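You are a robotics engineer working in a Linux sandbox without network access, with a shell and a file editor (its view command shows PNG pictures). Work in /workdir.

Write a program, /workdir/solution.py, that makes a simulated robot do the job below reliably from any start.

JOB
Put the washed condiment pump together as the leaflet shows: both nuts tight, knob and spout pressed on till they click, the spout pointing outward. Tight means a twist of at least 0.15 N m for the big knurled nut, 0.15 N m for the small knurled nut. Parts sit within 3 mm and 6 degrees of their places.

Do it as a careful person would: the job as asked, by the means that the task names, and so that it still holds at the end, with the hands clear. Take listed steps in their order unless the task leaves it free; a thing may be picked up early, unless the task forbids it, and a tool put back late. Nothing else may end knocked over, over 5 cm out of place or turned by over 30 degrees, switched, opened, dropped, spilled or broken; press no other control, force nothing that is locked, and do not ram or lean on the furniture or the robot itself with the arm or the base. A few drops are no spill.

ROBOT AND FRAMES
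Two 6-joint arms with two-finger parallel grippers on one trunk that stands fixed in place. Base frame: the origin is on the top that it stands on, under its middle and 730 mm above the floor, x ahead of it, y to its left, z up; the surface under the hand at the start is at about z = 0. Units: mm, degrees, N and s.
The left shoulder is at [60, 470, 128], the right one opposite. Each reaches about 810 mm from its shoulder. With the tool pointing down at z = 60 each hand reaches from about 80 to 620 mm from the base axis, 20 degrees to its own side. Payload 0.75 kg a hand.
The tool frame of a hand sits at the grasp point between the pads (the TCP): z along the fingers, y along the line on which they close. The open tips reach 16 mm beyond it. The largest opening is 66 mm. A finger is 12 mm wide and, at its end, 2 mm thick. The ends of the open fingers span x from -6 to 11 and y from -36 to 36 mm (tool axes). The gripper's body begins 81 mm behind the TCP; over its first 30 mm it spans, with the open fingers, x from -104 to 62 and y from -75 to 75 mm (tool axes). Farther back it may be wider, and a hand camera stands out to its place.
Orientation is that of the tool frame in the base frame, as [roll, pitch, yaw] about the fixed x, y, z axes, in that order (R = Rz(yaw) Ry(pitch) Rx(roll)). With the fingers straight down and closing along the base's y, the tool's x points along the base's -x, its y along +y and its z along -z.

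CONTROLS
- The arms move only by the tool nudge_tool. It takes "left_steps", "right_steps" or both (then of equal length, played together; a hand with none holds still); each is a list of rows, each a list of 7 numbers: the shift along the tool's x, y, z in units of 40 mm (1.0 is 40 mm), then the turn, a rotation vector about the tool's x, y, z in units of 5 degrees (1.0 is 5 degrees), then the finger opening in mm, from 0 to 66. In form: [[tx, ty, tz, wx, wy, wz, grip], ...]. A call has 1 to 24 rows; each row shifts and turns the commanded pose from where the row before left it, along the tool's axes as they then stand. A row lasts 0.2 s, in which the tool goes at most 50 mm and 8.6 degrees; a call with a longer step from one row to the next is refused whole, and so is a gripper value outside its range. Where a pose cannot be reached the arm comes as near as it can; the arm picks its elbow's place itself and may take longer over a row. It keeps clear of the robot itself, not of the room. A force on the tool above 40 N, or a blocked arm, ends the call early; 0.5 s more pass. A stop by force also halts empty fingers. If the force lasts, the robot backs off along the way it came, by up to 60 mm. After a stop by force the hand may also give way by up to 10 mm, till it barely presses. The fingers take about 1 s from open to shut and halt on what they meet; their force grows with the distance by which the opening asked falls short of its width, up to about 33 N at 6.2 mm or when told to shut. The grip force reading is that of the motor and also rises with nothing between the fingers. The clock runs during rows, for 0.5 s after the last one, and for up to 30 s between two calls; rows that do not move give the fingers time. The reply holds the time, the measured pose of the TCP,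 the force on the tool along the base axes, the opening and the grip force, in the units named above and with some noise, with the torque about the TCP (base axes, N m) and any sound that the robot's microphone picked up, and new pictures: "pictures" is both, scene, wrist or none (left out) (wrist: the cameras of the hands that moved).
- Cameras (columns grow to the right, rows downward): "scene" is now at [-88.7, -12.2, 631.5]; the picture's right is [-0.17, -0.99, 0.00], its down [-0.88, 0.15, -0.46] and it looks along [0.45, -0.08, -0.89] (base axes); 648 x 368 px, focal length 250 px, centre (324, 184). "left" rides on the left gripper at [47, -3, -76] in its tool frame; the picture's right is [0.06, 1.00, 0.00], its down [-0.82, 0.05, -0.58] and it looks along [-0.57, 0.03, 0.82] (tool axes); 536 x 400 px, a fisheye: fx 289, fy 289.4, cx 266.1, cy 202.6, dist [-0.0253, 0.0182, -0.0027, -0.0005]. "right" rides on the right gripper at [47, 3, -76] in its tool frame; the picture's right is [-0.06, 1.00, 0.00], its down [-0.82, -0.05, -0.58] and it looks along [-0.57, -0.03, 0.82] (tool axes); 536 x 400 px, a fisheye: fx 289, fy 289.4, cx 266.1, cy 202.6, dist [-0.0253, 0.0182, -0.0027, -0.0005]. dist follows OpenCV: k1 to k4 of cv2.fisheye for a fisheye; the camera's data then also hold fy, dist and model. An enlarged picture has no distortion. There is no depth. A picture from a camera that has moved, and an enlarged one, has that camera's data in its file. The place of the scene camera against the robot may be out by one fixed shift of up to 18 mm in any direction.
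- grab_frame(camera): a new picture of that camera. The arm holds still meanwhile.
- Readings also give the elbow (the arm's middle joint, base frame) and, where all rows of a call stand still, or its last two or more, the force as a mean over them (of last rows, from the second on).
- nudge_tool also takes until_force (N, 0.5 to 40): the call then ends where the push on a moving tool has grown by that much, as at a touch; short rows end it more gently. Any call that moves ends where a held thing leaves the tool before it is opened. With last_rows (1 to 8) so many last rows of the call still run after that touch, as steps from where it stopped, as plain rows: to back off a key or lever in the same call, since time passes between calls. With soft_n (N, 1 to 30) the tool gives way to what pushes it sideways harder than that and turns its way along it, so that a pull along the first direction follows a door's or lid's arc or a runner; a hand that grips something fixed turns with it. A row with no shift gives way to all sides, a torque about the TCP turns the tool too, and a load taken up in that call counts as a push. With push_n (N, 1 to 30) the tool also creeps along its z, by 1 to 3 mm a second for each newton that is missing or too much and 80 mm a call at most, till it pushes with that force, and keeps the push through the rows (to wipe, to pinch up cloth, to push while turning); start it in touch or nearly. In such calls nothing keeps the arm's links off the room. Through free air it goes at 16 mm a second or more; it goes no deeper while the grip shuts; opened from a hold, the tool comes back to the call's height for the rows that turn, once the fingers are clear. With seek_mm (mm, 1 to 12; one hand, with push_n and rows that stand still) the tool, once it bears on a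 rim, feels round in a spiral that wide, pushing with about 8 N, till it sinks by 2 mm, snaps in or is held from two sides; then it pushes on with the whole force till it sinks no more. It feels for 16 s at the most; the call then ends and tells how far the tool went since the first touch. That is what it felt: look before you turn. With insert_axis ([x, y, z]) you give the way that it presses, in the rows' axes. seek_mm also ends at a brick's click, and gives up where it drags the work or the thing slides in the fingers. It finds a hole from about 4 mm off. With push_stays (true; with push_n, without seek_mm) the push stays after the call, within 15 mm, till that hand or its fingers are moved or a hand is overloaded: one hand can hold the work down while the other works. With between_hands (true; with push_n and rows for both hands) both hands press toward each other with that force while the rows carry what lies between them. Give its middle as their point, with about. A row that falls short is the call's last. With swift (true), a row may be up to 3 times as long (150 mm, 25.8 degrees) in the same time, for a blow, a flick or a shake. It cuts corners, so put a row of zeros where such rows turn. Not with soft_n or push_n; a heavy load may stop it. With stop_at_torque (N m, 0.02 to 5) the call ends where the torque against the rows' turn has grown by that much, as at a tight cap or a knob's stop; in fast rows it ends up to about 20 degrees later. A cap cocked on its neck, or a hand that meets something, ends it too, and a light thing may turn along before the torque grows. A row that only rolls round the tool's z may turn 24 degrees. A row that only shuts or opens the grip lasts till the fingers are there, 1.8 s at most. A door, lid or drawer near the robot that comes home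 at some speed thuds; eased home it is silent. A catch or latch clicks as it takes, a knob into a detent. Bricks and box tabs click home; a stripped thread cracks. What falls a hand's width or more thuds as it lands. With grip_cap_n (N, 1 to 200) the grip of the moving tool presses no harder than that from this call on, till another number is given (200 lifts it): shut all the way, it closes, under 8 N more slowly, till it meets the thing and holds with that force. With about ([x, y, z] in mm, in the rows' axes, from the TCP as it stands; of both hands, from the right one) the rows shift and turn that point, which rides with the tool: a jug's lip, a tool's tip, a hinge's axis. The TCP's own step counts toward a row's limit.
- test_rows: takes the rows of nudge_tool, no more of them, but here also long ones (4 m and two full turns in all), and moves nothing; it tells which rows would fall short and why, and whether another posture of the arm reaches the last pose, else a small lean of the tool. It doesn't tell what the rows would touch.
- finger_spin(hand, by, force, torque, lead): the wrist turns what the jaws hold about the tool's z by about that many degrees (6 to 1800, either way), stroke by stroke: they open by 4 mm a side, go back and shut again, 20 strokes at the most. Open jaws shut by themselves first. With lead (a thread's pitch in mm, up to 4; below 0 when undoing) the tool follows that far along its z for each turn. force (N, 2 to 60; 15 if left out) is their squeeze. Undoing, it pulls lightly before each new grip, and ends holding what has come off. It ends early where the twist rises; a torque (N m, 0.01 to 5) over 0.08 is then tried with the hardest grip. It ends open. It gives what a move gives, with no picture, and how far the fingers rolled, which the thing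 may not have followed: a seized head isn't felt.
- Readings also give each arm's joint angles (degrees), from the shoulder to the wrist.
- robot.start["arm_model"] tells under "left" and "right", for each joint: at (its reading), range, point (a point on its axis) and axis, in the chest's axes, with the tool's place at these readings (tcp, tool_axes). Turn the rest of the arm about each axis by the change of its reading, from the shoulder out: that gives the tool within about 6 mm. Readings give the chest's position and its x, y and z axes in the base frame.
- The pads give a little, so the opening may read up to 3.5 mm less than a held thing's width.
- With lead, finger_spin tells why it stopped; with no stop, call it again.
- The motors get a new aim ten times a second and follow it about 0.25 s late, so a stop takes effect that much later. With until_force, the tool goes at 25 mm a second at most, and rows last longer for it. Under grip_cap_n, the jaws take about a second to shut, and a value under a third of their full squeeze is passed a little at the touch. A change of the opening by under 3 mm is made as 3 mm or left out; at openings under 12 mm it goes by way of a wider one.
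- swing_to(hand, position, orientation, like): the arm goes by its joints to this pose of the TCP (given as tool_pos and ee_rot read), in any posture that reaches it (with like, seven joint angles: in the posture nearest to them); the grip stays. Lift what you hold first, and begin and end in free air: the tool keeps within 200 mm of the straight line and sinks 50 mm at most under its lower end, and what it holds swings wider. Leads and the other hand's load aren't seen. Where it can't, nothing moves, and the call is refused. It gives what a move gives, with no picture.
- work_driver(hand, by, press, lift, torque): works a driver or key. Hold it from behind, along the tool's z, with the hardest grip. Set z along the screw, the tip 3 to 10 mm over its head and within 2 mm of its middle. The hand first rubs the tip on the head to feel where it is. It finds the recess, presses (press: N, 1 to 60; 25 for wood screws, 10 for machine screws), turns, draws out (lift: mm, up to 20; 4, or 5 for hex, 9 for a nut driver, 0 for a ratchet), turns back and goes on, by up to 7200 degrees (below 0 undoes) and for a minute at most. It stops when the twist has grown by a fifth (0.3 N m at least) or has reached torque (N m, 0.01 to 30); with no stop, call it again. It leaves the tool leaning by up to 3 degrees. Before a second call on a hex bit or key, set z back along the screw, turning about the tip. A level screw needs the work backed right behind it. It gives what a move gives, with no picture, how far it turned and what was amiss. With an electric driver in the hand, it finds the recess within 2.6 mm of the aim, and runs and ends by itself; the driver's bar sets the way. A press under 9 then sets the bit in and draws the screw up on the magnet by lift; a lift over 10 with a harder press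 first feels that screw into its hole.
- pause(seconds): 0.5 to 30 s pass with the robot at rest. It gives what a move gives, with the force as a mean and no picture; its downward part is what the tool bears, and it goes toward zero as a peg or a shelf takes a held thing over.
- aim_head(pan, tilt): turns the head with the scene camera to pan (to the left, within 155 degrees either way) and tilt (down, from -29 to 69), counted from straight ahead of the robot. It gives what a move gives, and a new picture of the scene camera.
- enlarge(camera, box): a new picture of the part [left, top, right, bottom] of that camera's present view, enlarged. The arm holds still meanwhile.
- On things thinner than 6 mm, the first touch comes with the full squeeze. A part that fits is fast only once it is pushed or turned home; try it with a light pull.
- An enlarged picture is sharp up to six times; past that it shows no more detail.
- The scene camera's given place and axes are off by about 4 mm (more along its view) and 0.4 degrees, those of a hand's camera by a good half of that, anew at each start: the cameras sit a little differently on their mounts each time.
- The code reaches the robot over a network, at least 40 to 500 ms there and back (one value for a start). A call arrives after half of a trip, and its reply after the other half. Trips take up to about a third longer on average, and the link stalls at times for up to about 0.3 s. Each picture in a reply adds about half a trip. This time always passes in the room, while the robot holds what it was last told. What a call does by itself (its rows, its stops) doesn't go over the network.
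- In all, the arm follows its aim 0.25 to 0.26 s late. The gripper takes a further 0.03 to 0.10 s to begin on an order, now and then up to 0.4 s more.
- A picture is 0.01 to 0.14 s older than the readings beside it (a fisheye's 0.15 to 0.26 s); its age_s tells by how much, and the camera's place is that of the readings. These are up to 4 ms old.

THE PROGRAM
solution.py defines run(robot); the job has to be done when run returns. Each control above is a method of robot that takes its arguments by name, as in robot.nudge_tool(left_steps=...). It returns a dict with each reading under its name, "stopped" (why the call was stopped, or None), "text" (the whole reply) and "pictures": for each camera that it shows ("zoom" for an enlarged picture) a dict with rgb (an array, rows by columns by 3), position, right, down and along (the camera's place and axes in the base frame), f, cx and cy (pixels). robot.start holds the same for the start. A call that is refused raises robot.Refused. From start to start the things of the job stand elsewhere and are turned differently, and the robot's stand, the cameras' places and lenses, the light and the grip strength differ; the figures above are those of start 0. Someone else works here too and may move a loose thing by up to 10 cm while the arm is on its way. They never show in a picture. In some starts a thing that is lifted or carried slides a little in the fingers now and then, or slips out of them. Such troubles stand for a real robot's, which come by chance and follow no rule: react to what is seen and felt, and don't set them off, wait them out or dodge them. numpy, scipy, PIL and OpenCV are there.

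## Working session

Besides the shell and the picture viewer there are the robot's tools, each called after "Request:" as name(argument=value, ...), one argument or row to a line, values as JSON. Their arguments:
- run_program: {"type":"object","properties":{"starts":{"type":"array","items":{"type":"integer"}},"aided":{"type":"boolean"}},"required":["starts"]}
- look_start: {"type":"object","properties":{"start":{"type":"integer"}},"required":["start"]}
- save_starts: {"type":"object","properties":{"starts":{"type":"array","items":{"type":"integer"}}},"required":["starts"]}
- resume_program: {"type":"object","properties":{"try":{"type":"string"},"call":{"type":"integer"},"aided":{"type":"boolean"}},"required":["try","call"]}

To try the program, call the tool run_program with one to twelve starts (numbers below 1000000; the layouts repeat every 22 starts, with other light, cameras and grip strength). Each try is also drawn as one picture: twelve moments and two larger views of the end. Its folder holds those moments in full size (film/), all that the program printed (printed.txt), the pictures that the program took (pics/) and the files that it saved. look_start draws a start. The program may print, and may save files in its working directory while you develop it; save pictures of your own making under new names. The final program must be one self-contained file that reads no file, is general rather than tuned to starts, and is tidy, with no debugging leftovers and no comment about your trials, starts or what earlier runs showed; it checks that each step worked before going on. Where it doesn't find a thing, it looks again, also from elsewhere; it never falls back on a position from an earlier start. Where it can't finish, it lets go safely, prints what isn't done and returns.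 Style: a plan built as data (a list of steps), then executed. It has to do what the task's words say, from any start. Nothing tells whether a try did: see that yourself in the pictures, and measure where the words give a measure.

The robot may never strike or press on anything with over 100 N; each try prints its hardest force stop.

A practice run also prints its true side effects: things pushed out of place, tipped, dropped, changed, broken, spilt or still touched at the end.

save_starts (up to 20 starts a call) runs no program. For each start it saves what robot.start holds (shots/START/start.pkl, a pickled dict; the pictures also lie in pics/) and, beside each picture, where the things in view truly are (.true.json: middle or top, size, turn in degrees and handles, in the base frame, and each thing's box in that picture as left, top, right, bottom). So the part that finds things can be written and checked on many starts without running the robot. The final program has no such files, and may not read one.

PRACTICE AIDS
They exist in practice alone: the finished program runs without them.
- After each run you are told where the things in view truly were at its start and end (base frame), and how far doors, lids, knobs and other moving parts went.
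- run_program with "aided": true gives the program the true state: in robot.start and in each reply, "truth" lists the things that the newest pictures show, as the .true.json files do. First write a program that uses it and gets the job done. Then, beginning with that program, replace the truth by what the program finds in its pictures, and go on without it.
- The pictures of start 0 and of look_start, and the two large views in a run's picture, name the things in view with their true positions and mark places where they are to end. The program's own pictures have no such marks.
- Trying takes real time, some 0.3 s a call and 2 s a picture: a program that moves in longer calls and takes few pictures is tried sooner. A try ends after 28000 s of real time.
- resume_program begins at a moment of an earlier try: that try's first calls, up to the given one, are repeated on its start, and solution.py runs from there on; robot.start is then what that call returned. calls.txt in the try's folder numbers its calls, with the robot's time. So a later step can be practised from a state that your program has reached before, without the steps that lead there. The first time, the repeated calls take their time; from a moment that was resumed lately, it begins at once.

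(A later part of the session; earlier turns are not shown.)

View /workdir/pics/ov0.png

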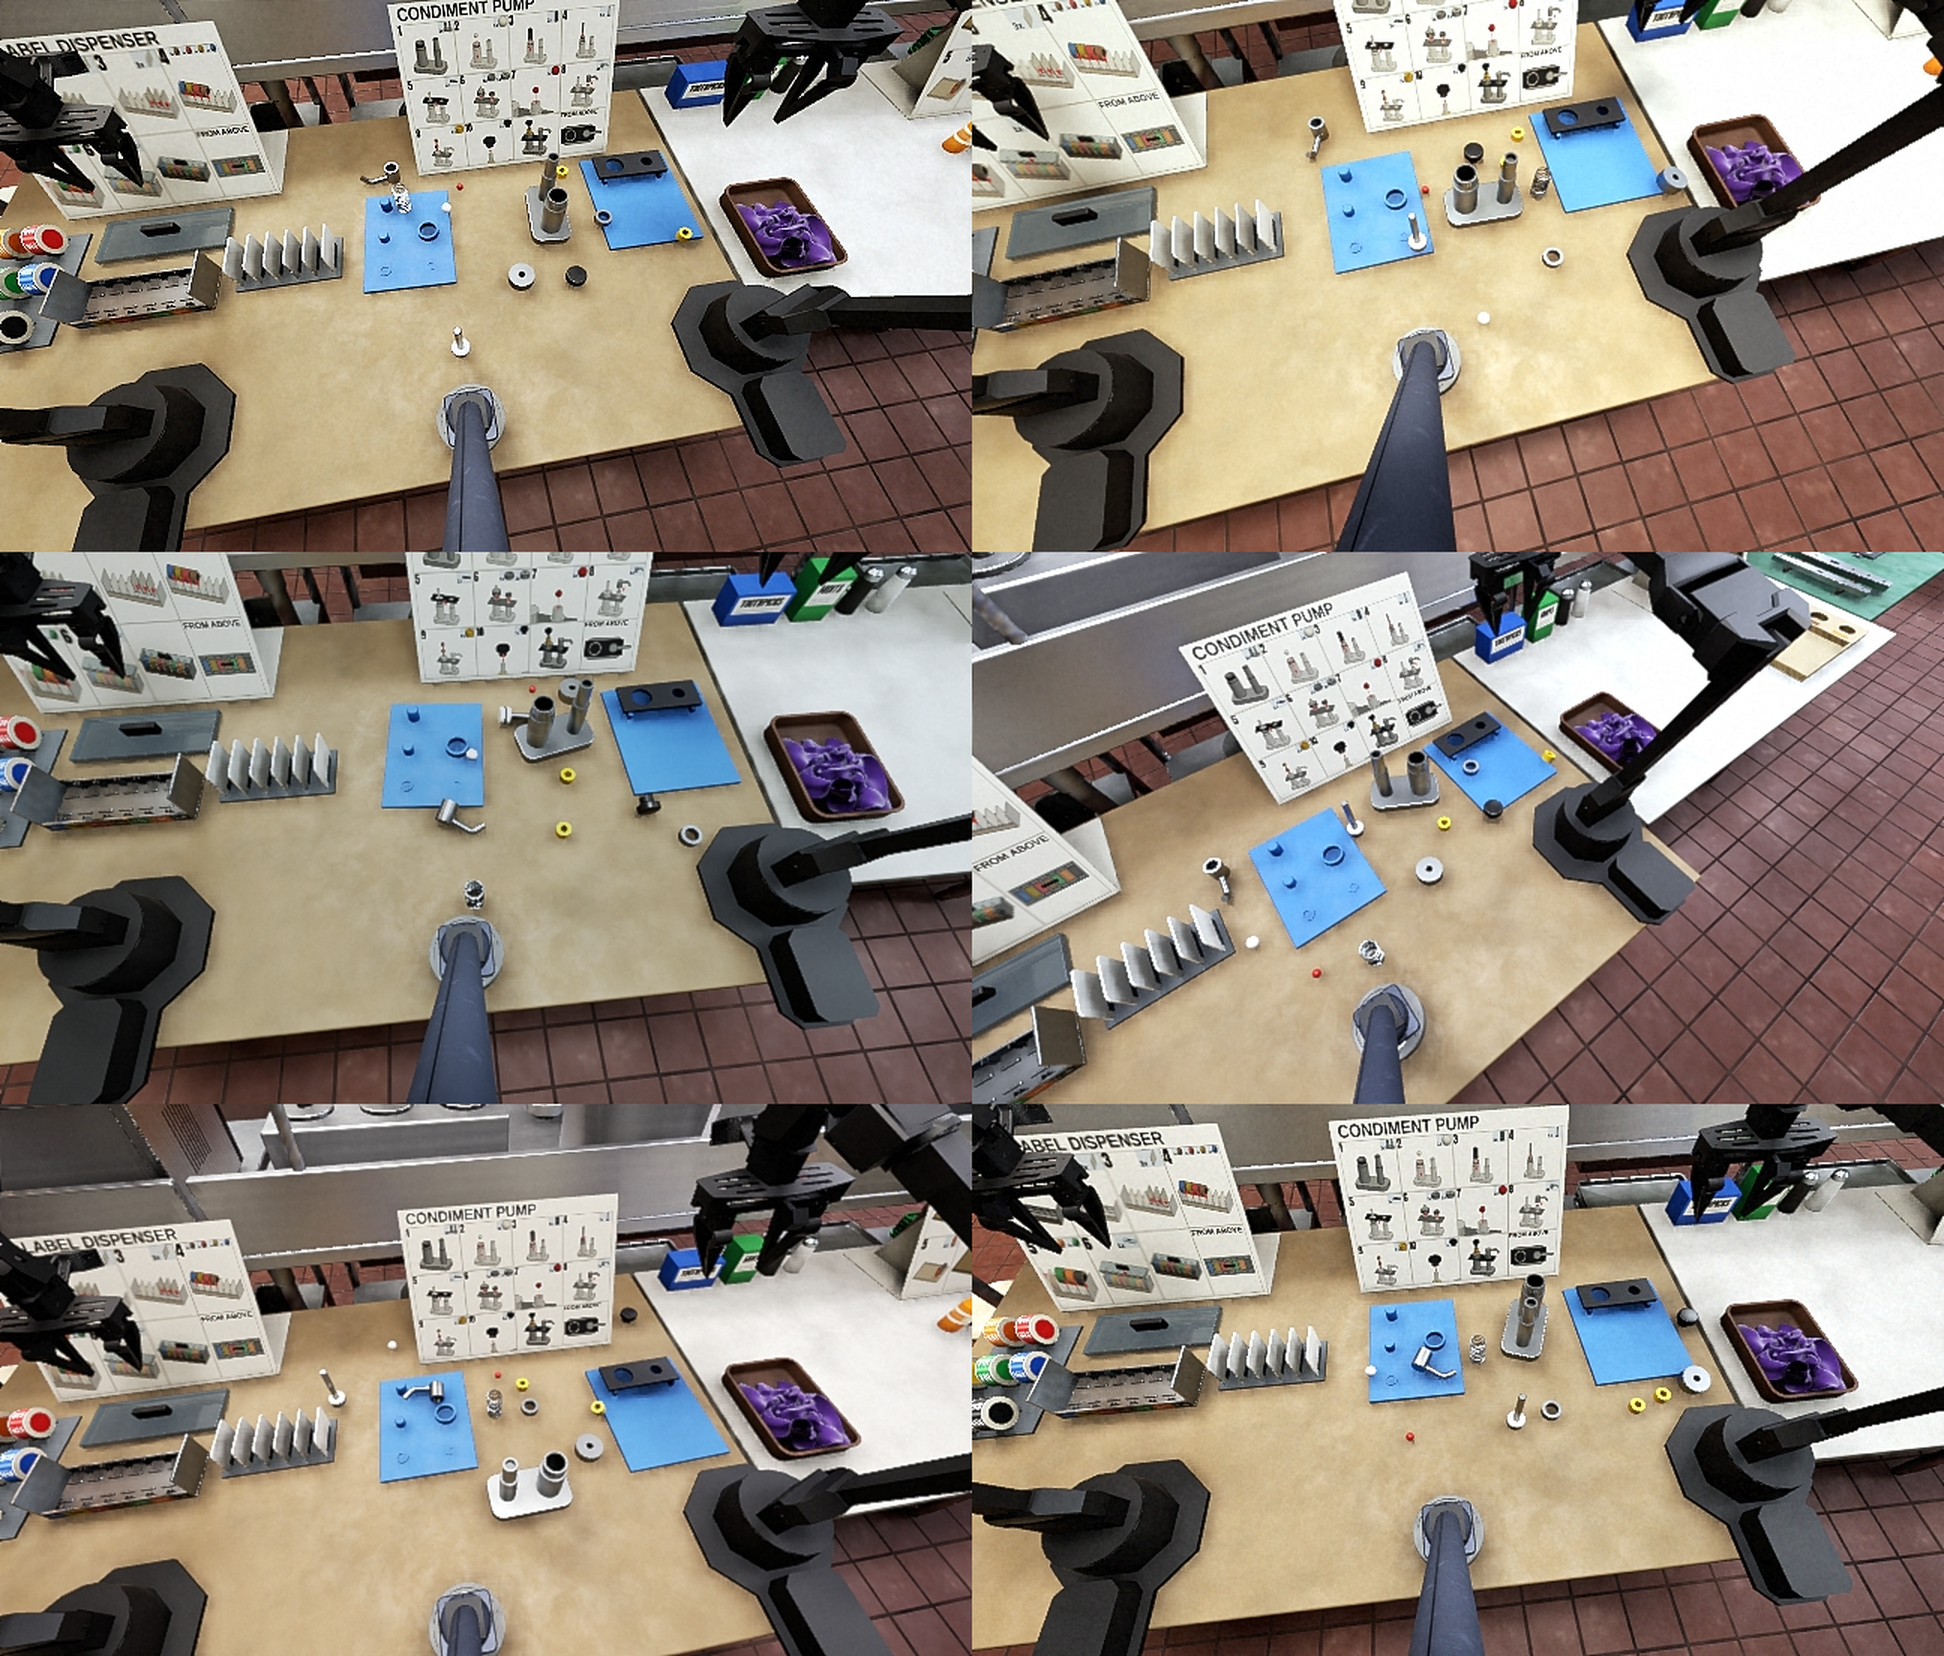

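View /workdir/pics/ov1.png

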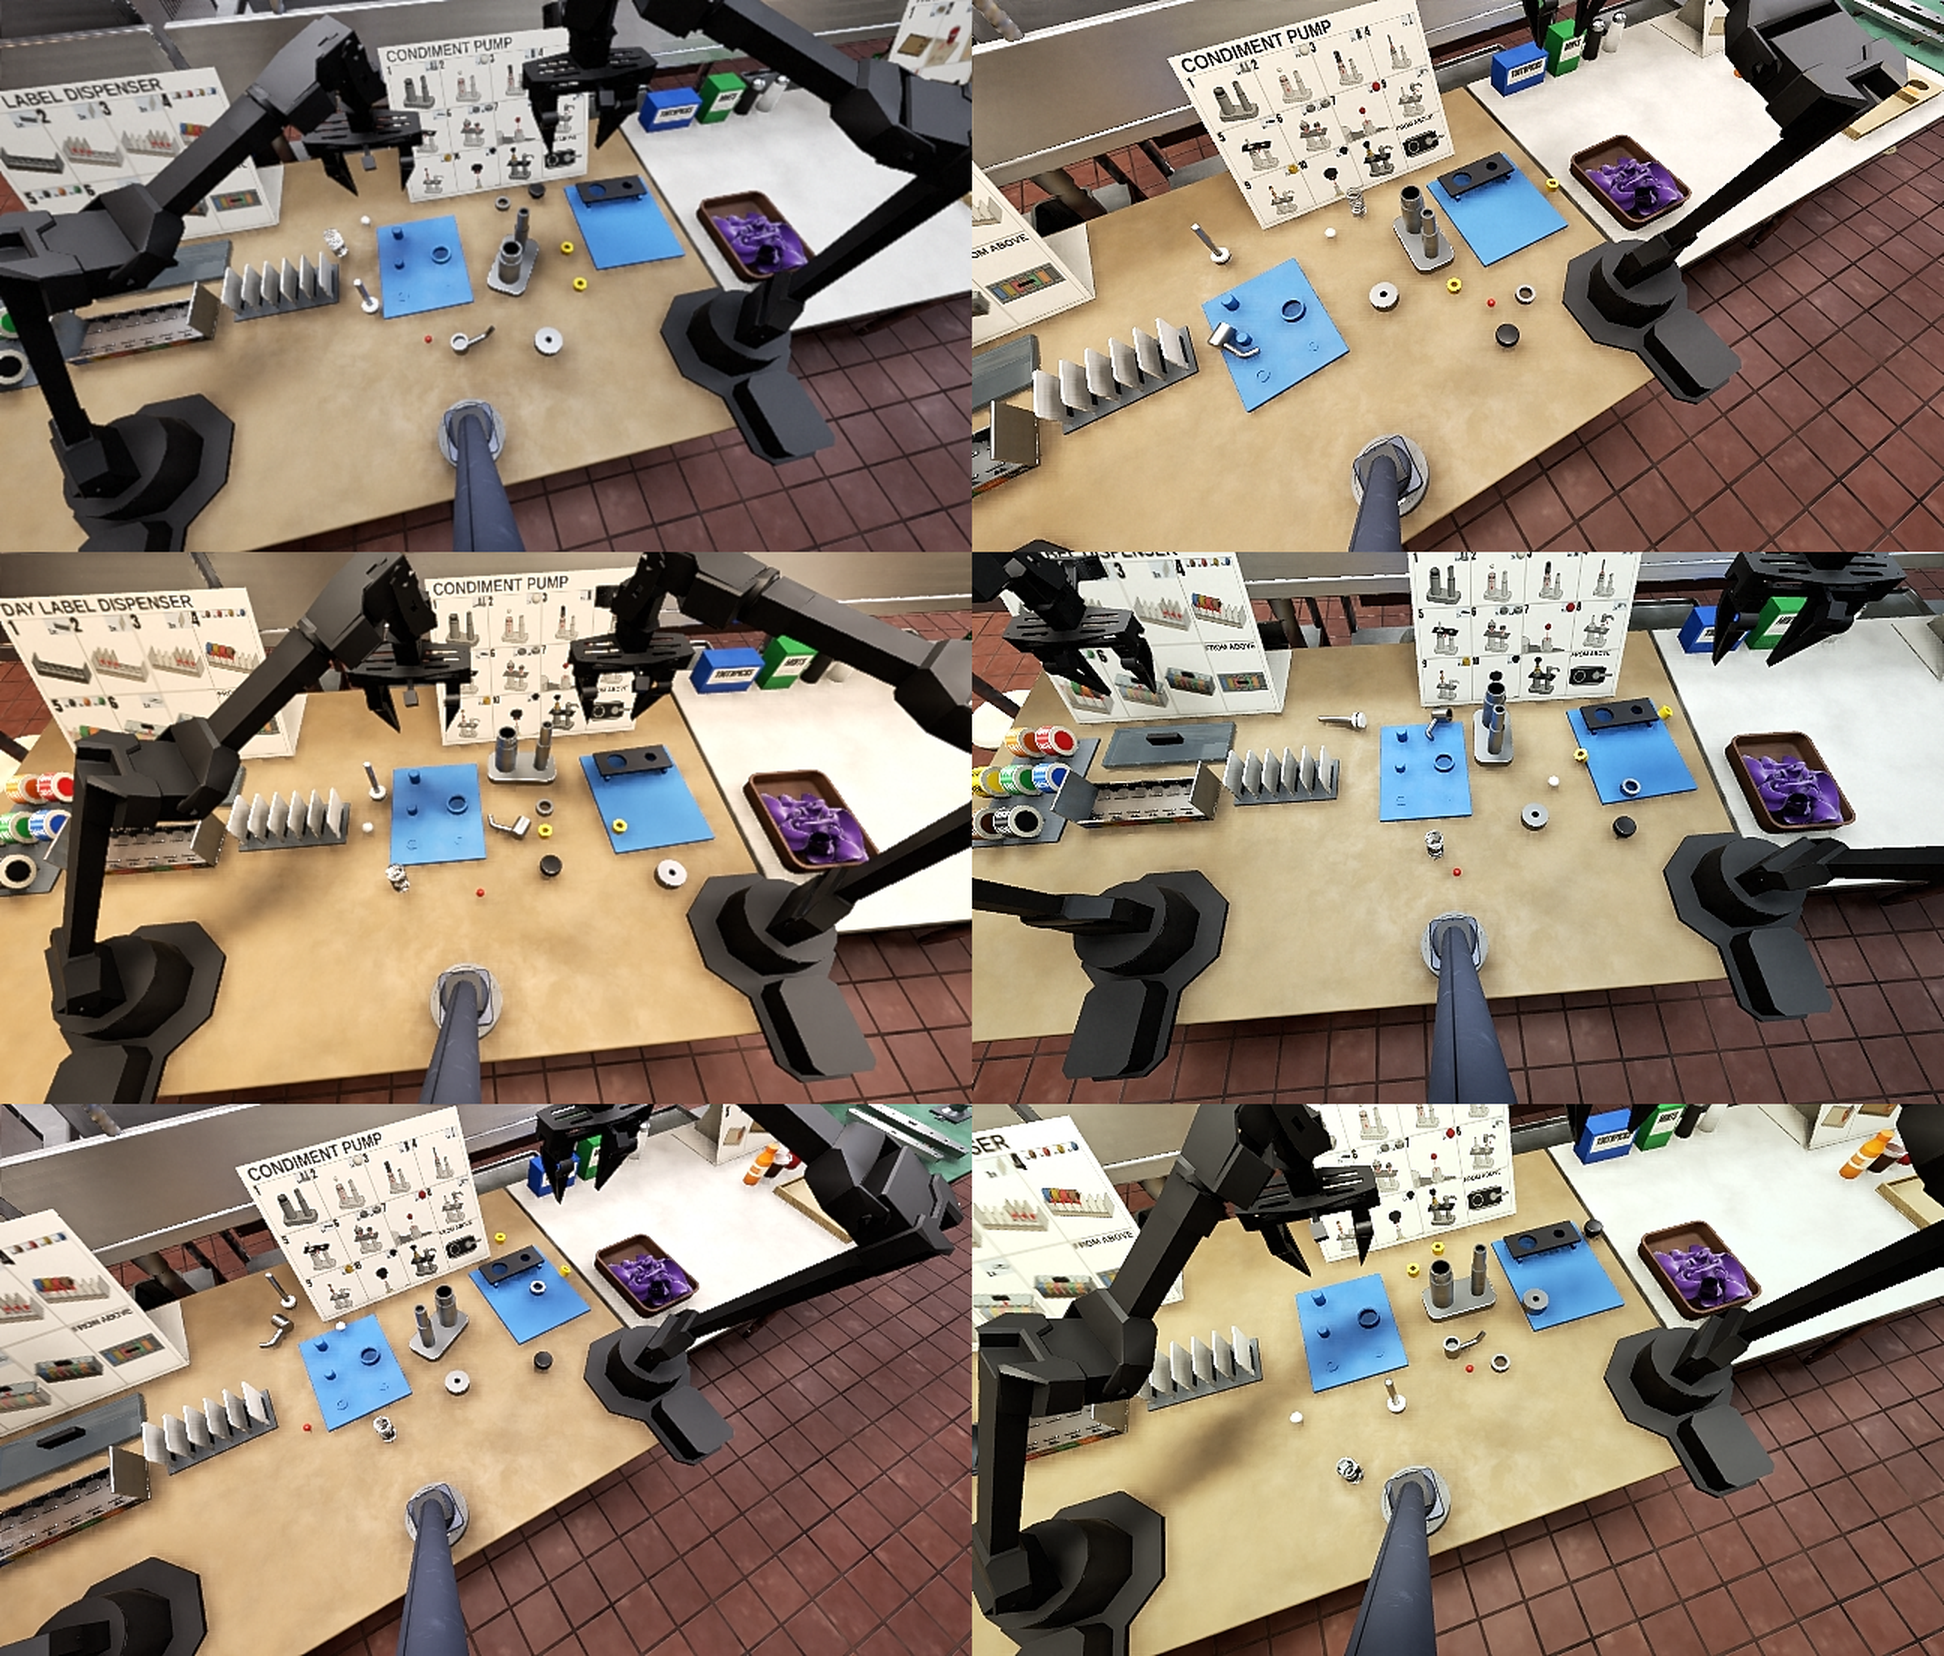

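View /workdir/pics/ov2.png

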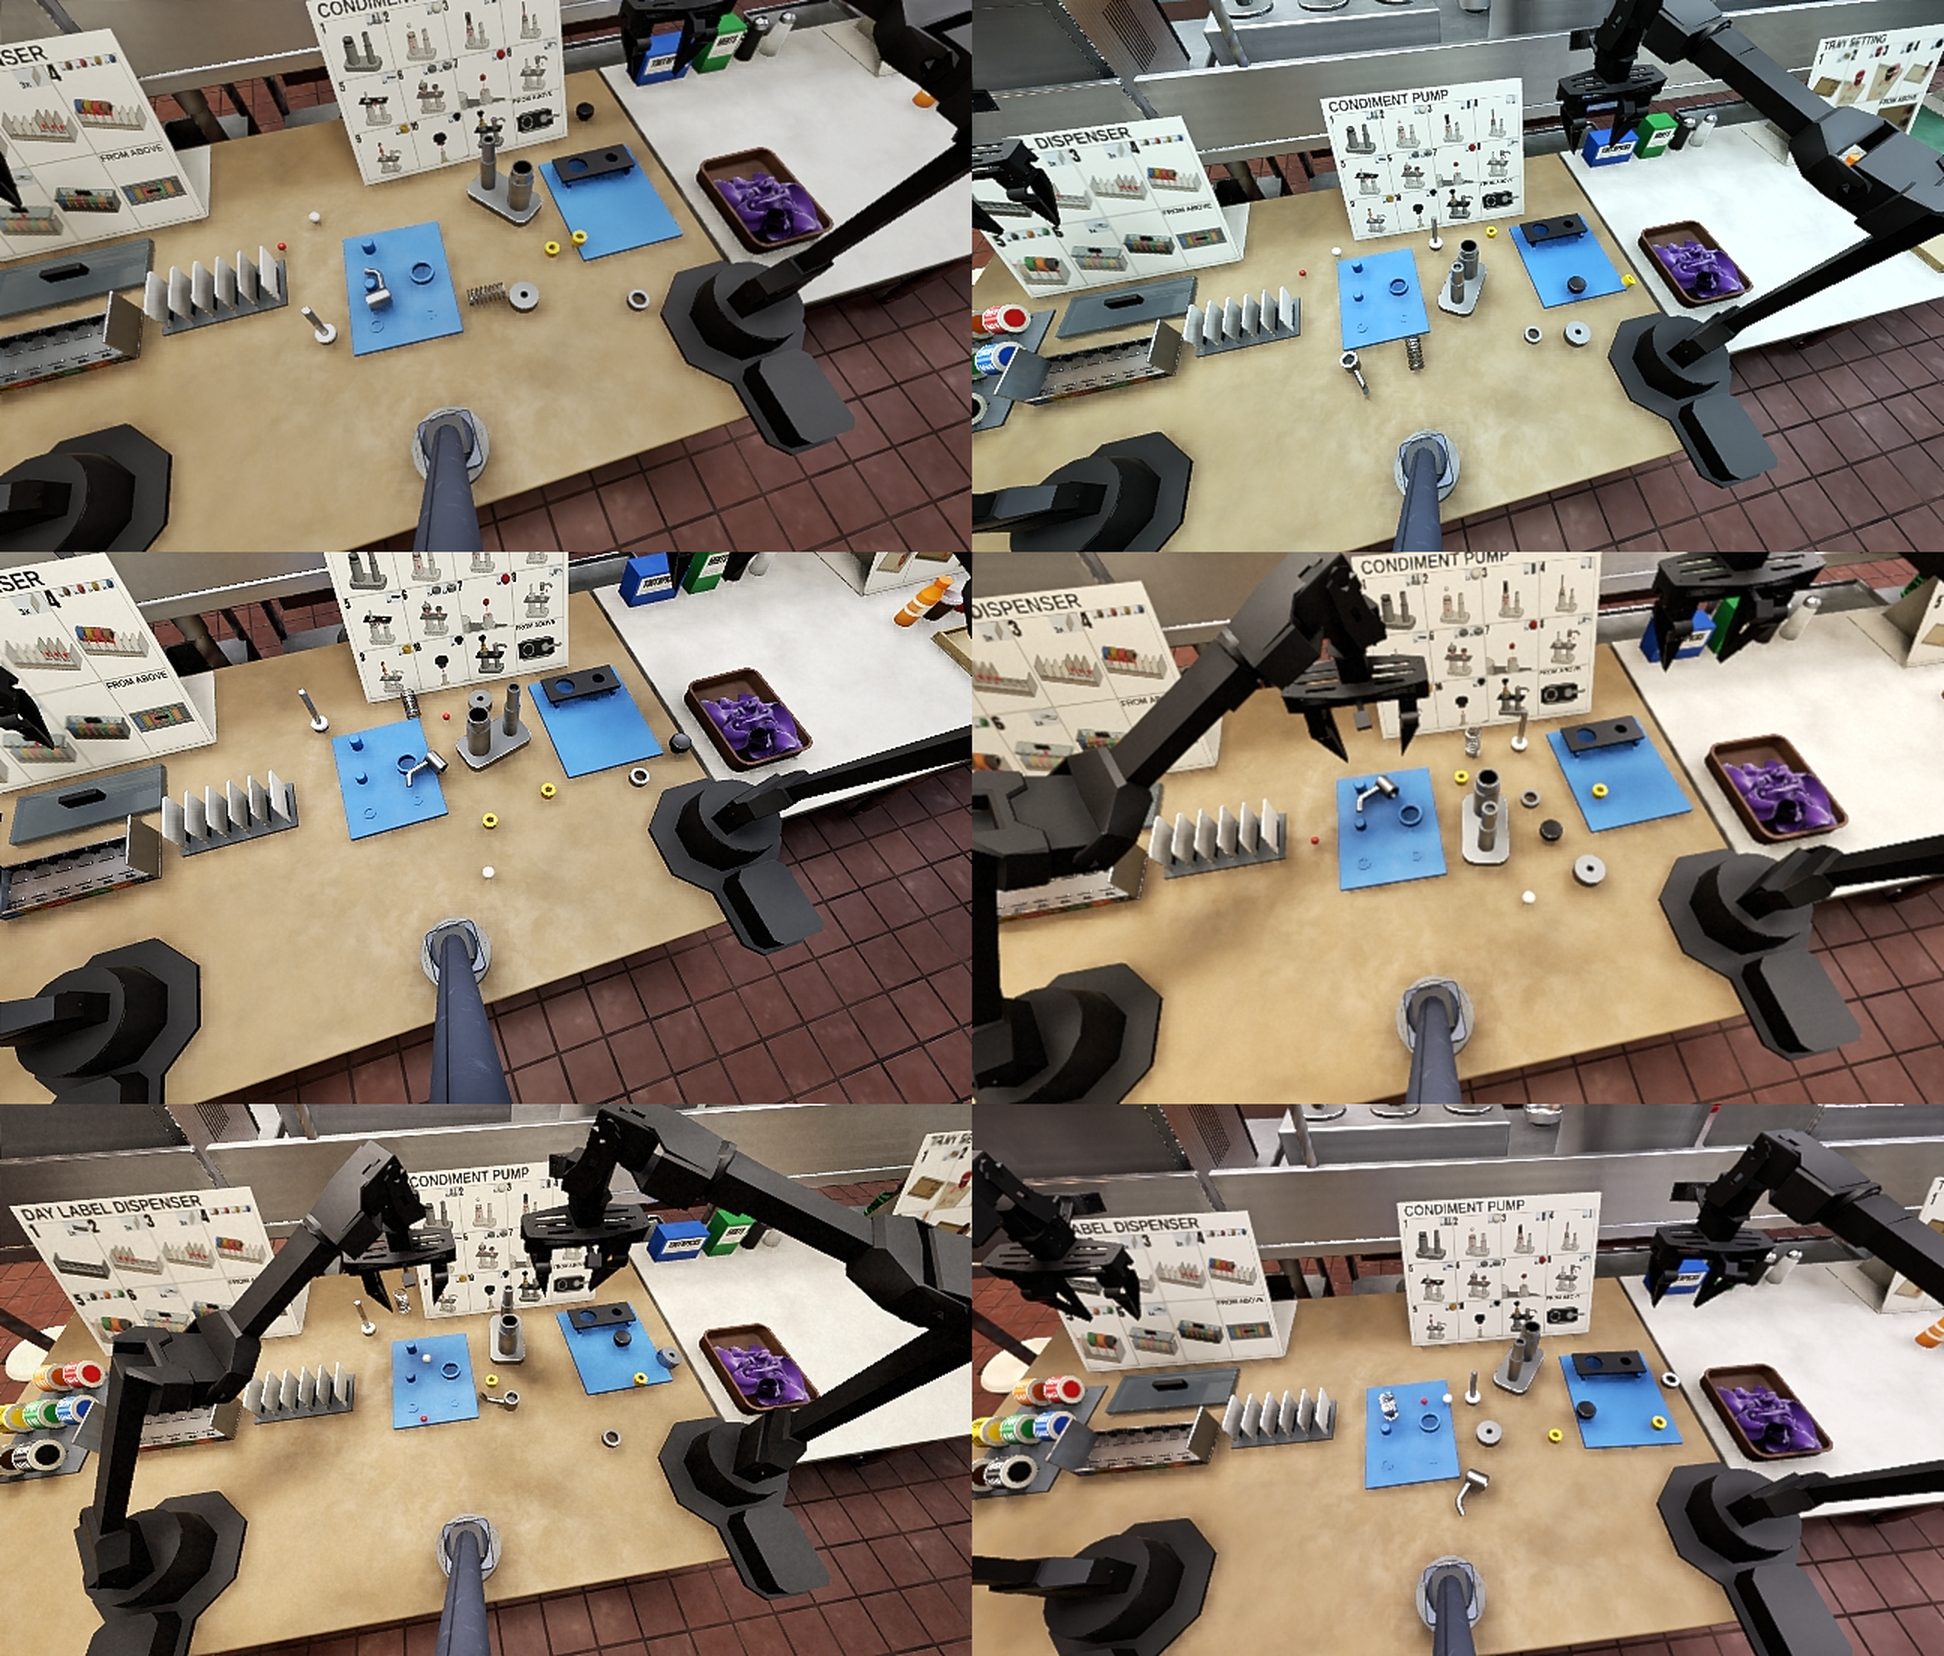

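```bash
cd /workdir; cat > solution.py <<'EOF'
import numpy as np, os, sys, time, pickle
def run(robot):
    s = robot.start
    print(os.getcwd(), sys.version, os.cpu_count())
    import cv2, scipy
    print(cv2.__version__, scipy.__version__, np.__version__)
    r = robot.aim_head(pan=-15, tilt=57)
    c = r['pictures']['scene']
    print({k:v for k,v in c.items() if k!='rgb'})
    out=[]
    for o in r['truth']:
        if not any(w in o['name'] for w in ('pump','ball','spring','plunger','cover','collar','nut')): continue
        d=np.array(o['centre'])-c['position']
        u=c['cx']+c['f']*d@c['right']/(d@c['along']); v=c['cy']+c['f']*d@c['down']/(d@c['along'])
        box=[u-54,v-30.5,u+54,v+30.5]
        t=time.time()
        z=robot.enlarge(camera='scene', box=[int(round(b)) for b in box])
        print(o['name'],box,z['text'],{k:v for k,v in z['pictures']['zoom'].items() if k!='rgb'},time.time()-t)
        out.append((o,z['pictures']['zoom']))
    pickle.dump(out,open('zooms.pkl','wb'))
EOF
```

```text
(no output)
```

Request:
run_program(
  starts=[2,1,18],
  aided=true,
)

```text
start 2: the program ran to its end; ended at 2 s after 13 calls; force stops 0; side effects: none; picture: runs/003_start2/film.png
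truly, at the start (base frame, mm): pump body middle [366.0, -185.0, 64.0], turned -77.0 degrees; inlet ball middle [336.0, -35.0, 18.0], turned 162.0 degrees; outlet ball middle [483.0, -164.0, 7.0], turned -165.0 degrees; spring middle [82.0, -18.0, 29.0], turned -61.0 degrees; plunger middle [415.0, -142.0, 11.0], turned 33.0 degrees; cover plate middle [429.0, -390.0, 24.0], turned -88.0 degrees; portion collar middle [181.0, -170.0, 8.0], turned -103.0 degrees; portion collar middle [282.0, -195.0, 8.0], turned -121.0 degrees; big knurled nut middle [468.0, -236.0, 11.0], turned 14.0 degrees; small knurled nut middle [152.0, -372.0, 7.0], turned -37.0 degrees; plunger knob middle [210.0, -313.0, 19.0], turned -88.0 degrees; pump spout middle [214.0, -9.0, 13.0], turned -114.0 degrees; divider middle [334.0, 380.0, 36.0], turned -90.0 degrees; dispenser lid middle [439.0, 540.0, 18.0], turned -90.0 degrees; divider middle [334.0, 347.0, 36.0], turned -90.0 degrees; label dispenser middle [304.0, 540.0, 35.0], turned -90.0 degrees
truly, at the end (base frame, mm): pump body middle [366.0, -185.0, 64.0], turned -77.0 degrees; inlet ball middle [336.0, -35.0, 18.0], turned 162.0 degrees; outlet ball middle [483.0, -164.0, 7.0], turned -165.0 degrees; spring middle [82.0, -18.0, 29.0], turned -61.0 degrees; plunger middle [415.0, -142.0, 11.0], turned 33.0 degrees; cover plate middle [429.0, -390.0, 24.0], turned -88.0 degrees; portion collar middle [181.0, -170.0, 8.0], turned -103.0 degrees; portion collar middle [282.0, -195.0, 8.0], turned -121.0 degrees; big knurled nut middle [468.0, -236.0, 11.0], turned 14.0 degrees; small knurled nut middle [152.0, -372.0, 7.0], turned -37.0 degrees; plunger knob middle [210.0, -313.0, 19.0], turned -88.0 degrees; pump spout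 middle [214.0, -9.0, 13.0], turned -114.0 degrees; divider middle [334.0, 380.0, 36.0], turned -90.0 degrees; dispenser lid middle [439.0, 540.0, 18.0], turned -90.0 degrees; divider middle [334.0, 347.0, 36.0], turned -90.0 degrees; label dispenser middle [304.0, 540.0, 35.0], turned -90.0 degrees
350252)] 6.00 times; it has an f, cx and cy of its own {'position': array([-82.2, -21. , 639.2]), 'right': array([-0.2603, -0.9655,  0.    ]), 'down': array([-0.8089,  0.2181, -0.546 ]), 'along': array([ 0.5271, -0.1421, -0.8378]), 'f': 1703.5, 'cx': 138.0, 'cy': -59.0, 'age_s': 0.044} 0.7540361881256104
portion collar [np.float64(297.87372795043126), np.float64(158.06397168248543), np.float64(405.87372795043126), np.float64(219.06397168248543)] 6.00 times; it has an f, cx and cy of its own {'position': array([-82.2, -21. , 639.2]), 'right': array([-0.2603, -0.9655,  0.    ]), 'down': array([-0.8089,  0.2181, -0.546 ]), 'along': array([ 0.5271, -0.1421, -0.8378]), 'f': 1703.5, 'cx': 156.0, 'cy': 157.0, 'age_s': 0.034} 0.8867149353027344
big knurled nut [np.float64(291.5775669942754), np.float64(103.52683725825096), np.float64(399.5775669942754), np.float64(164.52683725825096)] 6.00 times; it has an f, cx and cy of its own {'position': array([-82.2, -21. , 639.2]), 'right': array([-0.2603, -0.9655,  0.    ]), 'down': array([-0.8089,  0.2181, -0.546 ]), 'along': array([ 0.5271, -0.1421, -0.8378]), 'f': 1703.5, 'cx': 192.0, 'cy': 481.0, 'age_s': 0.024} 0.7659304141998291
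small knurled nut [np.float64(382.2417509956314), np.float64(185.44347849589352), np.float64(490.2417509956314), np.float64(246.44347849589352)] 6.00 times; it has an f, cx and cy of its own {'position': array([-82.2, -21. , 639.2]), 'right': array([-0.2603, -0.9655,  0.    ]), 'down': array([-0.8089,  0.2181, -0.546 ]), 'along': array([ 0.5271, -0.1421, -0.8378]), 'f': 1703.5, 'cx': -348.0, 'cy': -5.0, 'age_s': 0.025} 0.750537633895874
plunger knob [np.float64(351.72870499023526), np.float64(168.78135208335195), np.float64(459.72870499023526), np.float64(229.78135208335195)] 6.00 times; it has an f, cx and cy of its own {'position': array([-82.2, -21. , 639.2]), 'right': array([-0.2603, -0.9655,  0.    ]), 'down': array([-0.8089,  0.2181, -0.546 ]), 'along': array([ 0.5271, -0.1421, -0.8378]), 'f': 1703.5, 'cx': -168.0, 'cy': 91.0, 'age_s': 0.048} 0.910759449005127
pump spout [np.float64(232.92155404905702), np.float64(197.3292782183543), np.float64(340.921554049057), np.float64(258.32927821835426)] 6.00 times; it has an f, cx and cy of its own {'position': array([-82.2, -21. , 639.2]), 'right': array([-0.2603, -0.9655,  0.    ]), 'down': array([-0.8089,  0.2181, -0.546 ]), 'along': array([ 0.5271, -0.1421, -0.8378]), 'f': 1703.5, 'cx': 546.0, 'cy': -77.0, 'age_s': 0.048} 0.8442893028259277

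start 1: the program ran to its end; ended at 4 s after 12 calls; force stops 0; side effects: none; picture: runs/003_start1/film.png
truly, at the start (base frame, mm): pump body middle [254.0, -155.0, 64.0], turned -93.0 degrees; inlet ball middle [49.0, -101.0, 10.0], turned -164.0 degrees; spring middle [258.0, -260.0, 29.0], turned -168.0 degrees; plunger middle [202.0, -26.0, 57.0], turned -40.0 degrees; cover plate middle [390.0, -392.0, 24.0], turned -91.0 degrees; portion collar middle [389.0, -261.0, 8.0], turned -141.0 degrees; portion collar middle [328.0, -221.0, 8.0], turned 82.0 degrees; big knurled nut middle [215.0, -498.0, 16.0], turned 178.0 degrees; small knurled nut middle [125.0, -242.0, 7.0], turned 138.0 degrees; plunger knob middle [361.0, -165.0, 13.0], turned -177.0 degrees; pump spout middle [460.0, 120.0, 17.0], turned 157.0 degrees; dispenser lid middle [389.0, 540.0, 18.0], turned -90.0 degrees; leaflet middle [558.0, 540.0, 133.0], turned -90.0 degrees; divider middle [284.0, 379.0, 36.0], turned -90.0 degrees; drying board middle [316.0, -391.0, 10.0], turned -91.0 degrees; divider middle [284.0, 346.0, 36.0], turned -90.0 degrees
truly, at the end (base frame, mm): pump body middle [254.0, -155.0, 64.0], turned -93.0 degrees; inlet ball middle [49.0, -101.0, 10.0], turned -164.0 degrees; spring middle [258.0, -260.0, 29.0], turned -168.0 degrees; plunger middle [202.0, -26.0, 57.0], turned -40.0 degrees; cover plate middle [390.0, -392.0, 24.0], turned -91.0 degrees; portion collar middle [389.0, -261.0, 8.0], turned -141.0 degrees; portion collar middle [328.0, -221.0, 8.0], turned 82.0 degrees; big knurled nut middle [215.0, -498.0, 16.0], turned 178.0 degrees; small knurled nut middle [125.0, -242.0, 7.0], turned 138.0 degrees; plunger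 knob middle [361.0, -165.0, 13.0], turned -177.0 degrees; pump spout middle [460.0, 120.0, 17.0], turned 157.0 degrees; dispenser lid middle [389.0, 540.0, 18.0], turned -90.0 degrees; leaflet middle [558.0, 540.0, 133.0], turned -90.0 degrees; divider middle [284.0, 379.0, 36.0], turned -90.0 degrees; drying board middle [316.0, -391.0, 10.0], turned -91.0 degrees; divider middle [284.0, 346.0, 36.0], turned -90.0 degrees
3739)] 6.00 times; it has an f, cx and cy of its own {'position': array([-82.3, -20.8, 639. ]), 'right': array([-0.2587, -0.966 ,  0.    ]), 'down': array([-0.81  ,  0.2169, -0.5448]), 'along': array([ 0.5263, -0.1409, -0.8385]), 'f': 1589.3, 'cx': 108.0, 'cy': 361.0, 'age_s': 0.048} 0.9171242713928223
portion collar [np.float64(299.88905776294126), np.float64(142.50280377620783), np.float64(407.88905776294126), np.float64(203.50280377620783)] 6.00 times; it has an f, cx and cy of its own {'position': array([-82.3, -20.8, 639. ]), 'right': array([-0.2587, -0.966 ,  0.    ]), 'down': array([-0.81  ,  0.2169, -0.5448]), 'along': array([ 0.5263, -0.1409, -0.8385]), 'f': 1589.3, 'cx': 144.0, 'cy': 247.0, 'age_s': 0.048} 0.9357290267944336
big knurled nut [np.float64(406.35588434204294), np.float64(151.72507215886506), np.float64(514.3558843420429), np.float64(212.72507215886506)] 6.00 times; it has an f, cx and cy of its own {'position': array([-82.3, -20.8, 639. ]), 'right': array([-0.2587, -0.966 ,  0.    ]), 'down': array([-0.81  ,  0.2169, -0.5448]), 'along': array([ 0.5263, -0.1409, -0.8385]), 'f': 1589.3, 'cx': -492.0, 'cy': 193.0, 'age_s': 0.047} 0.9444100856781006
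small knurled nut [np.float64(333.256749600302), np.float64(204.223114035534), np.float64(441.256749600302), np.float64(265.22311403553397)] 6.00 times; it has an f, cx and cy of its own {'position': array([-82.3, -20.8, 639. ]), 'right': array([-0.2587, -0.966 ,  0.    ]), 'down': array([-0.81  ,  0.2169, -0.5448]), 'along': array([ 0.5263, -0.1409, -0.8385]), 'f': 1589.3, 'cx': -54.0, 'cy': -119.0, 'age_s': 0.037} 1.0472872257232666
plunger knob [np.float64(278.3754134515702), np.float64(136.68754366602226), np.float64(386.3754134515702), np.float64(197.68754366602226)] 6.00 times; it has an f, cx and cy of its own {'position': array([-82.3, -20.8, 639. ]), 'right': array([-0.2587, -0.966 ,  0.    ]), 'down': array([-0.81  ,  0.2169, -0.5448]), 'along': array([ 0.5263, -0.1409, -0.8385]), 'f': 1589.3, 'cx': 276.0, 'cy': 283.0, 'age_s': 0.037} 1.0050055980682373
pump spout [np.float64(177.01215017380767), np.float64(129.95087292963026), np.float64(285.01215017380764), np.float64(190.95087292963026)] 6.00 times; it has an f, cx and cy of its own {'position': array([-82.3, -20.8, 639. ]), 'right': array([-0.2587, -0.966 ,  0.    ]), 'down': array([-0.81  ,  0.2169, -0.5448]), 'along': array([ 0.5263, -0.1409, -0.8385]), 'f': 1589.3, 'cx': 882.0, 'cy': 325.0, 'age_s': 0.037} 0.7673511505126953

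start 18: the program ran to its end; ended at 4 s after 13 calls; force stops 0; side effects: none; picture: runs/003_start18/film.png
truly, at the start (base frame, mm): pump body middle [344.0, -170.0, 64.0], turned -90.0 degrees; inlet ball middle [242.0, -163.0, 10.0], turned 170.0 degrees; outlet ball middle [373.0, -58.0, 7.0], turned -153.0 degrees; spring middle [428.0, 194.0, 14.0], turned 2.0 degrees; plunger middle [584.0, 150.0, 11.0], turned -88.0 degrees; cover plate middle [448.0, -390.0, 24.0], turned -89.0 degrees; portion collar middle [253.0, -294.0, 12.0], turned -32.0 degrees; portion collar middle [199.0, -143.0, 8.0], turned -179.0 degrees; big knurled nut middle [152.0, -321.0, 11.0], turned -18.0 degrees; small knurled nut middle [308.0, -334.0, 15.0], turned 31.0 degrees; plunger knob middle [313.0, -414.0, 21.0], turned 53.0 degrees; pump spout middle [458.0, -108.0, 17.0], turned 146.0 degrees; divider middle [334.0, 380.0, 36.0], turned -90.0 degrees; dispenser lid middle [439.0, 540.0, 18.0], turned -90.0 degrees; divider middle [334.0, 347.0, 36.0], turned -90.0 degrees; drying board middle [374.0, -391.0, 10.0], turned -89.0 degrees
truly, at the end (base frame, mm): pump body middle [344.0, -170.0, 64.0], turned -90.0 degrees; inlet ball middle [242.0, -163.0, 10.0], turned 170.0 degrees; outlet ball middle [373.0, -58.0, 7.0], turned -153.0 degrees; spring middle [428.0, 194.0, 14.0], turned 2.0 degrees; plunger middle [584.0, 150.0, 11.0], turned -88.0 degrees; cover plate middle [448.0, -390.0, 24.0], turned -89.0 degrees; portion collar middle [253.0, -294.0, 12.0], turned -32.0 degrees; portion collar middle [199.0, -143.0, 8.0], turned -179.0 degrees; big knurled nut middle [152.0, -321.0, 11.0], turned -18.0 degrees; small knurled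 nut middle [308.0, -334.0, 15.0], turned 31.0 degrees; plunger knob middle [313.0, -414.0, 21.0], turned 53.0 degrees; pump spout middle [458.0, -108.0, 17.0], turned 146.0 degrees; divider middle [334.0, 380.0, 36.0], turned -90.0 degrees; dispenser lid middle [439.0, 540.0, 18.0], turned -90.0 degrees; divider middle [334.0, 347.0, 36.0], turned -90.0 degrees; drying board middle [374.0, -391.0, 10.0], turned -89.0 degrees
)] 6.00 times; it has an f, cx and cy of its own {'position': array([-82.3, -20.7, 638.9]), 'right': array([-0.2573, -0.9663,  0.    ]), 'down': array([-0.811 ,  0.2159, -0.5437]), 'along': array([ 0.5254, -0.1399, -0.8392]), 'f': 1711.0, 'cx': -90.0, 'cy': 163.0, 'age_s': 0.12} 0.8797445297241211
portion collar [np.float64(288.82634017931065), np.float64(189.84378769412936), np.float64(396.82634017931065), np.float64(250.84378769412936)] 6.00 times; it has an f, cx and cy of its own {'position': array([-82.3, -20.7, 638.9]), 'right': array([-0.2573, -0.9663,  0.    ]), 'down': array([-0.811 ,  0.2159, -0.5437]), 'along': array([ 0.5254, -0.1399, -0.8392]), 'f': 1711.0, 'cx': 210.0, 'cy': -35.0, 'age_s': 0.113} 0.899324893951416
big knurled nut [np.float64(364.7563476919174), np.float64(189.17237889108594), np.float64(472.7563476919174), np.float64(250.17237889108594)] 6.00 times; it has an f, cx and cy of its own {'position': array([-82.3, -20.7, 638.9]), 'right': array([-0.2573, -0.9663,  0.    ]), 'down': array([-0.811 ,  0.2159, -0.5437]), 'along': array([ 0.5254, -0.1399, -0.8392]), 'f': 1711.0, 'cx': -246.0, 'cy': -29.0, 'age_s': 0.127} 0.8633062839508057
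small knurled nut [np.float64(344.71581024940986), np.float64(136.91350253318507), np.float64(452.71581024940986), np.float64(197.91350253318507)] 6.00 times; it has an f, cx and cy of its own {'position': array([-82.3, -20.7, 638.9]), 'right': array([-0.2573, -0.9663,  0.    ]), 'down': array([-0.811 ,  0.2159, -0.5437]), 'along': array([ 0.5254, -0.1399, -0.8392]), 'f': 1711.0, 'cx': -126.0, 'cy': 283.0, 'age_s': 0.107} 0.8023860454559326
plunger knob [np.float64(371.6279761698761), np.float64(128.12705546286873), np.float64(479.6279761698761), np.float64(189.12705546286873)] 6.00 times; it has an f, cx and cy of its own {'position': array([-82.3, -20.7, 638.9]), 'right': array([-0.2573, -0.9663,  0.    ]), 'down': array([-0.811 ,  0.2159, -0.5437]), 'along': array([ 0.5254, -0.1399, -0.8392]), 'f': 1711.0, 'cx': -288.0, 'cy': 337.0, 'age_s': 0.111} 0.7766923904418945
pump spout [np.float64(250.96612762516963), np.float64(112.05112588074658), np.float64(358.96612762516963), np.float64(173.05112588074658)] 6.00 times; it has an f, cx and cy of its own {'position': array([-82.3, -20.7, 638.9]), 'right': array([-0.2573, -0.9663,  0.    ]), 'down': array([-0.811 ,  0.2159, -0.5437]), 'along': array([ 0.5254, -0.1399, -0.8392]), 'f': 1711.0, 'cx': 438.0, 'cy': 433.0, 'age_s': 0.124} 0.7709050178527832
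```

```bash
cd /workdir; head -c 600 runs/003_start2/printed.txt; ls runs/003_start2; python3 -c "
import pickle,numpy as np
from PIL import Image
for s in (2,1,18):
    Z=pickle.load(open(f'runs/003_start{s}/zooms.pkl','rb'))
    W=Image.new('RGB',(4*420,3*366))
    for k,(o,z) in enumerate(Z):
        im=Image.fromarray(z['rgb'])
        if o['name'] in('pump body','cover plate'): im=im.crop((114,0,534,366))
        else: im=im.crop((324-105,183-91,324+105,183+92)).resize((420,366),Image.BICUBIC)
        W.paste(im,((k%4)*420,(k//4)*366))
    W.save(f'pics/z{s}.png')
"
```

```text
/workdir/runs/003_start2 3.13.15 (main, Aug  5 2026, 12:25:43) [GCC 15.3.0] 2
4.12.0 1.16.1 2.3.5
{'position': array([-82.2, -21. , 639.2]), 'right': array([-0.2603, -0.9655,  0.    ]), 'down': array([-0.809 ,  0.2181, -0.5459]), 'along': array([ 0.5271, -0.1421, -0.8378]), 'f': 283.9, 'cx': 324.0, 'cy': 184.0, 'age_s': 0.038}
pump body [np.float64(285.9574280954598), np.float64(121.19863253132183), np.float64(393.9574280954598), np.float64(182.19863253132183)] 6.00 times; it has an f, cx and cy of its own {'position': array([-82.2, -21. , 639.2]), 'right': array([-0.2603, -0.9655,  0.    ]), calls.txt
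film
film.png
pics
printed.txt
solution.py
zooms.pkl
```

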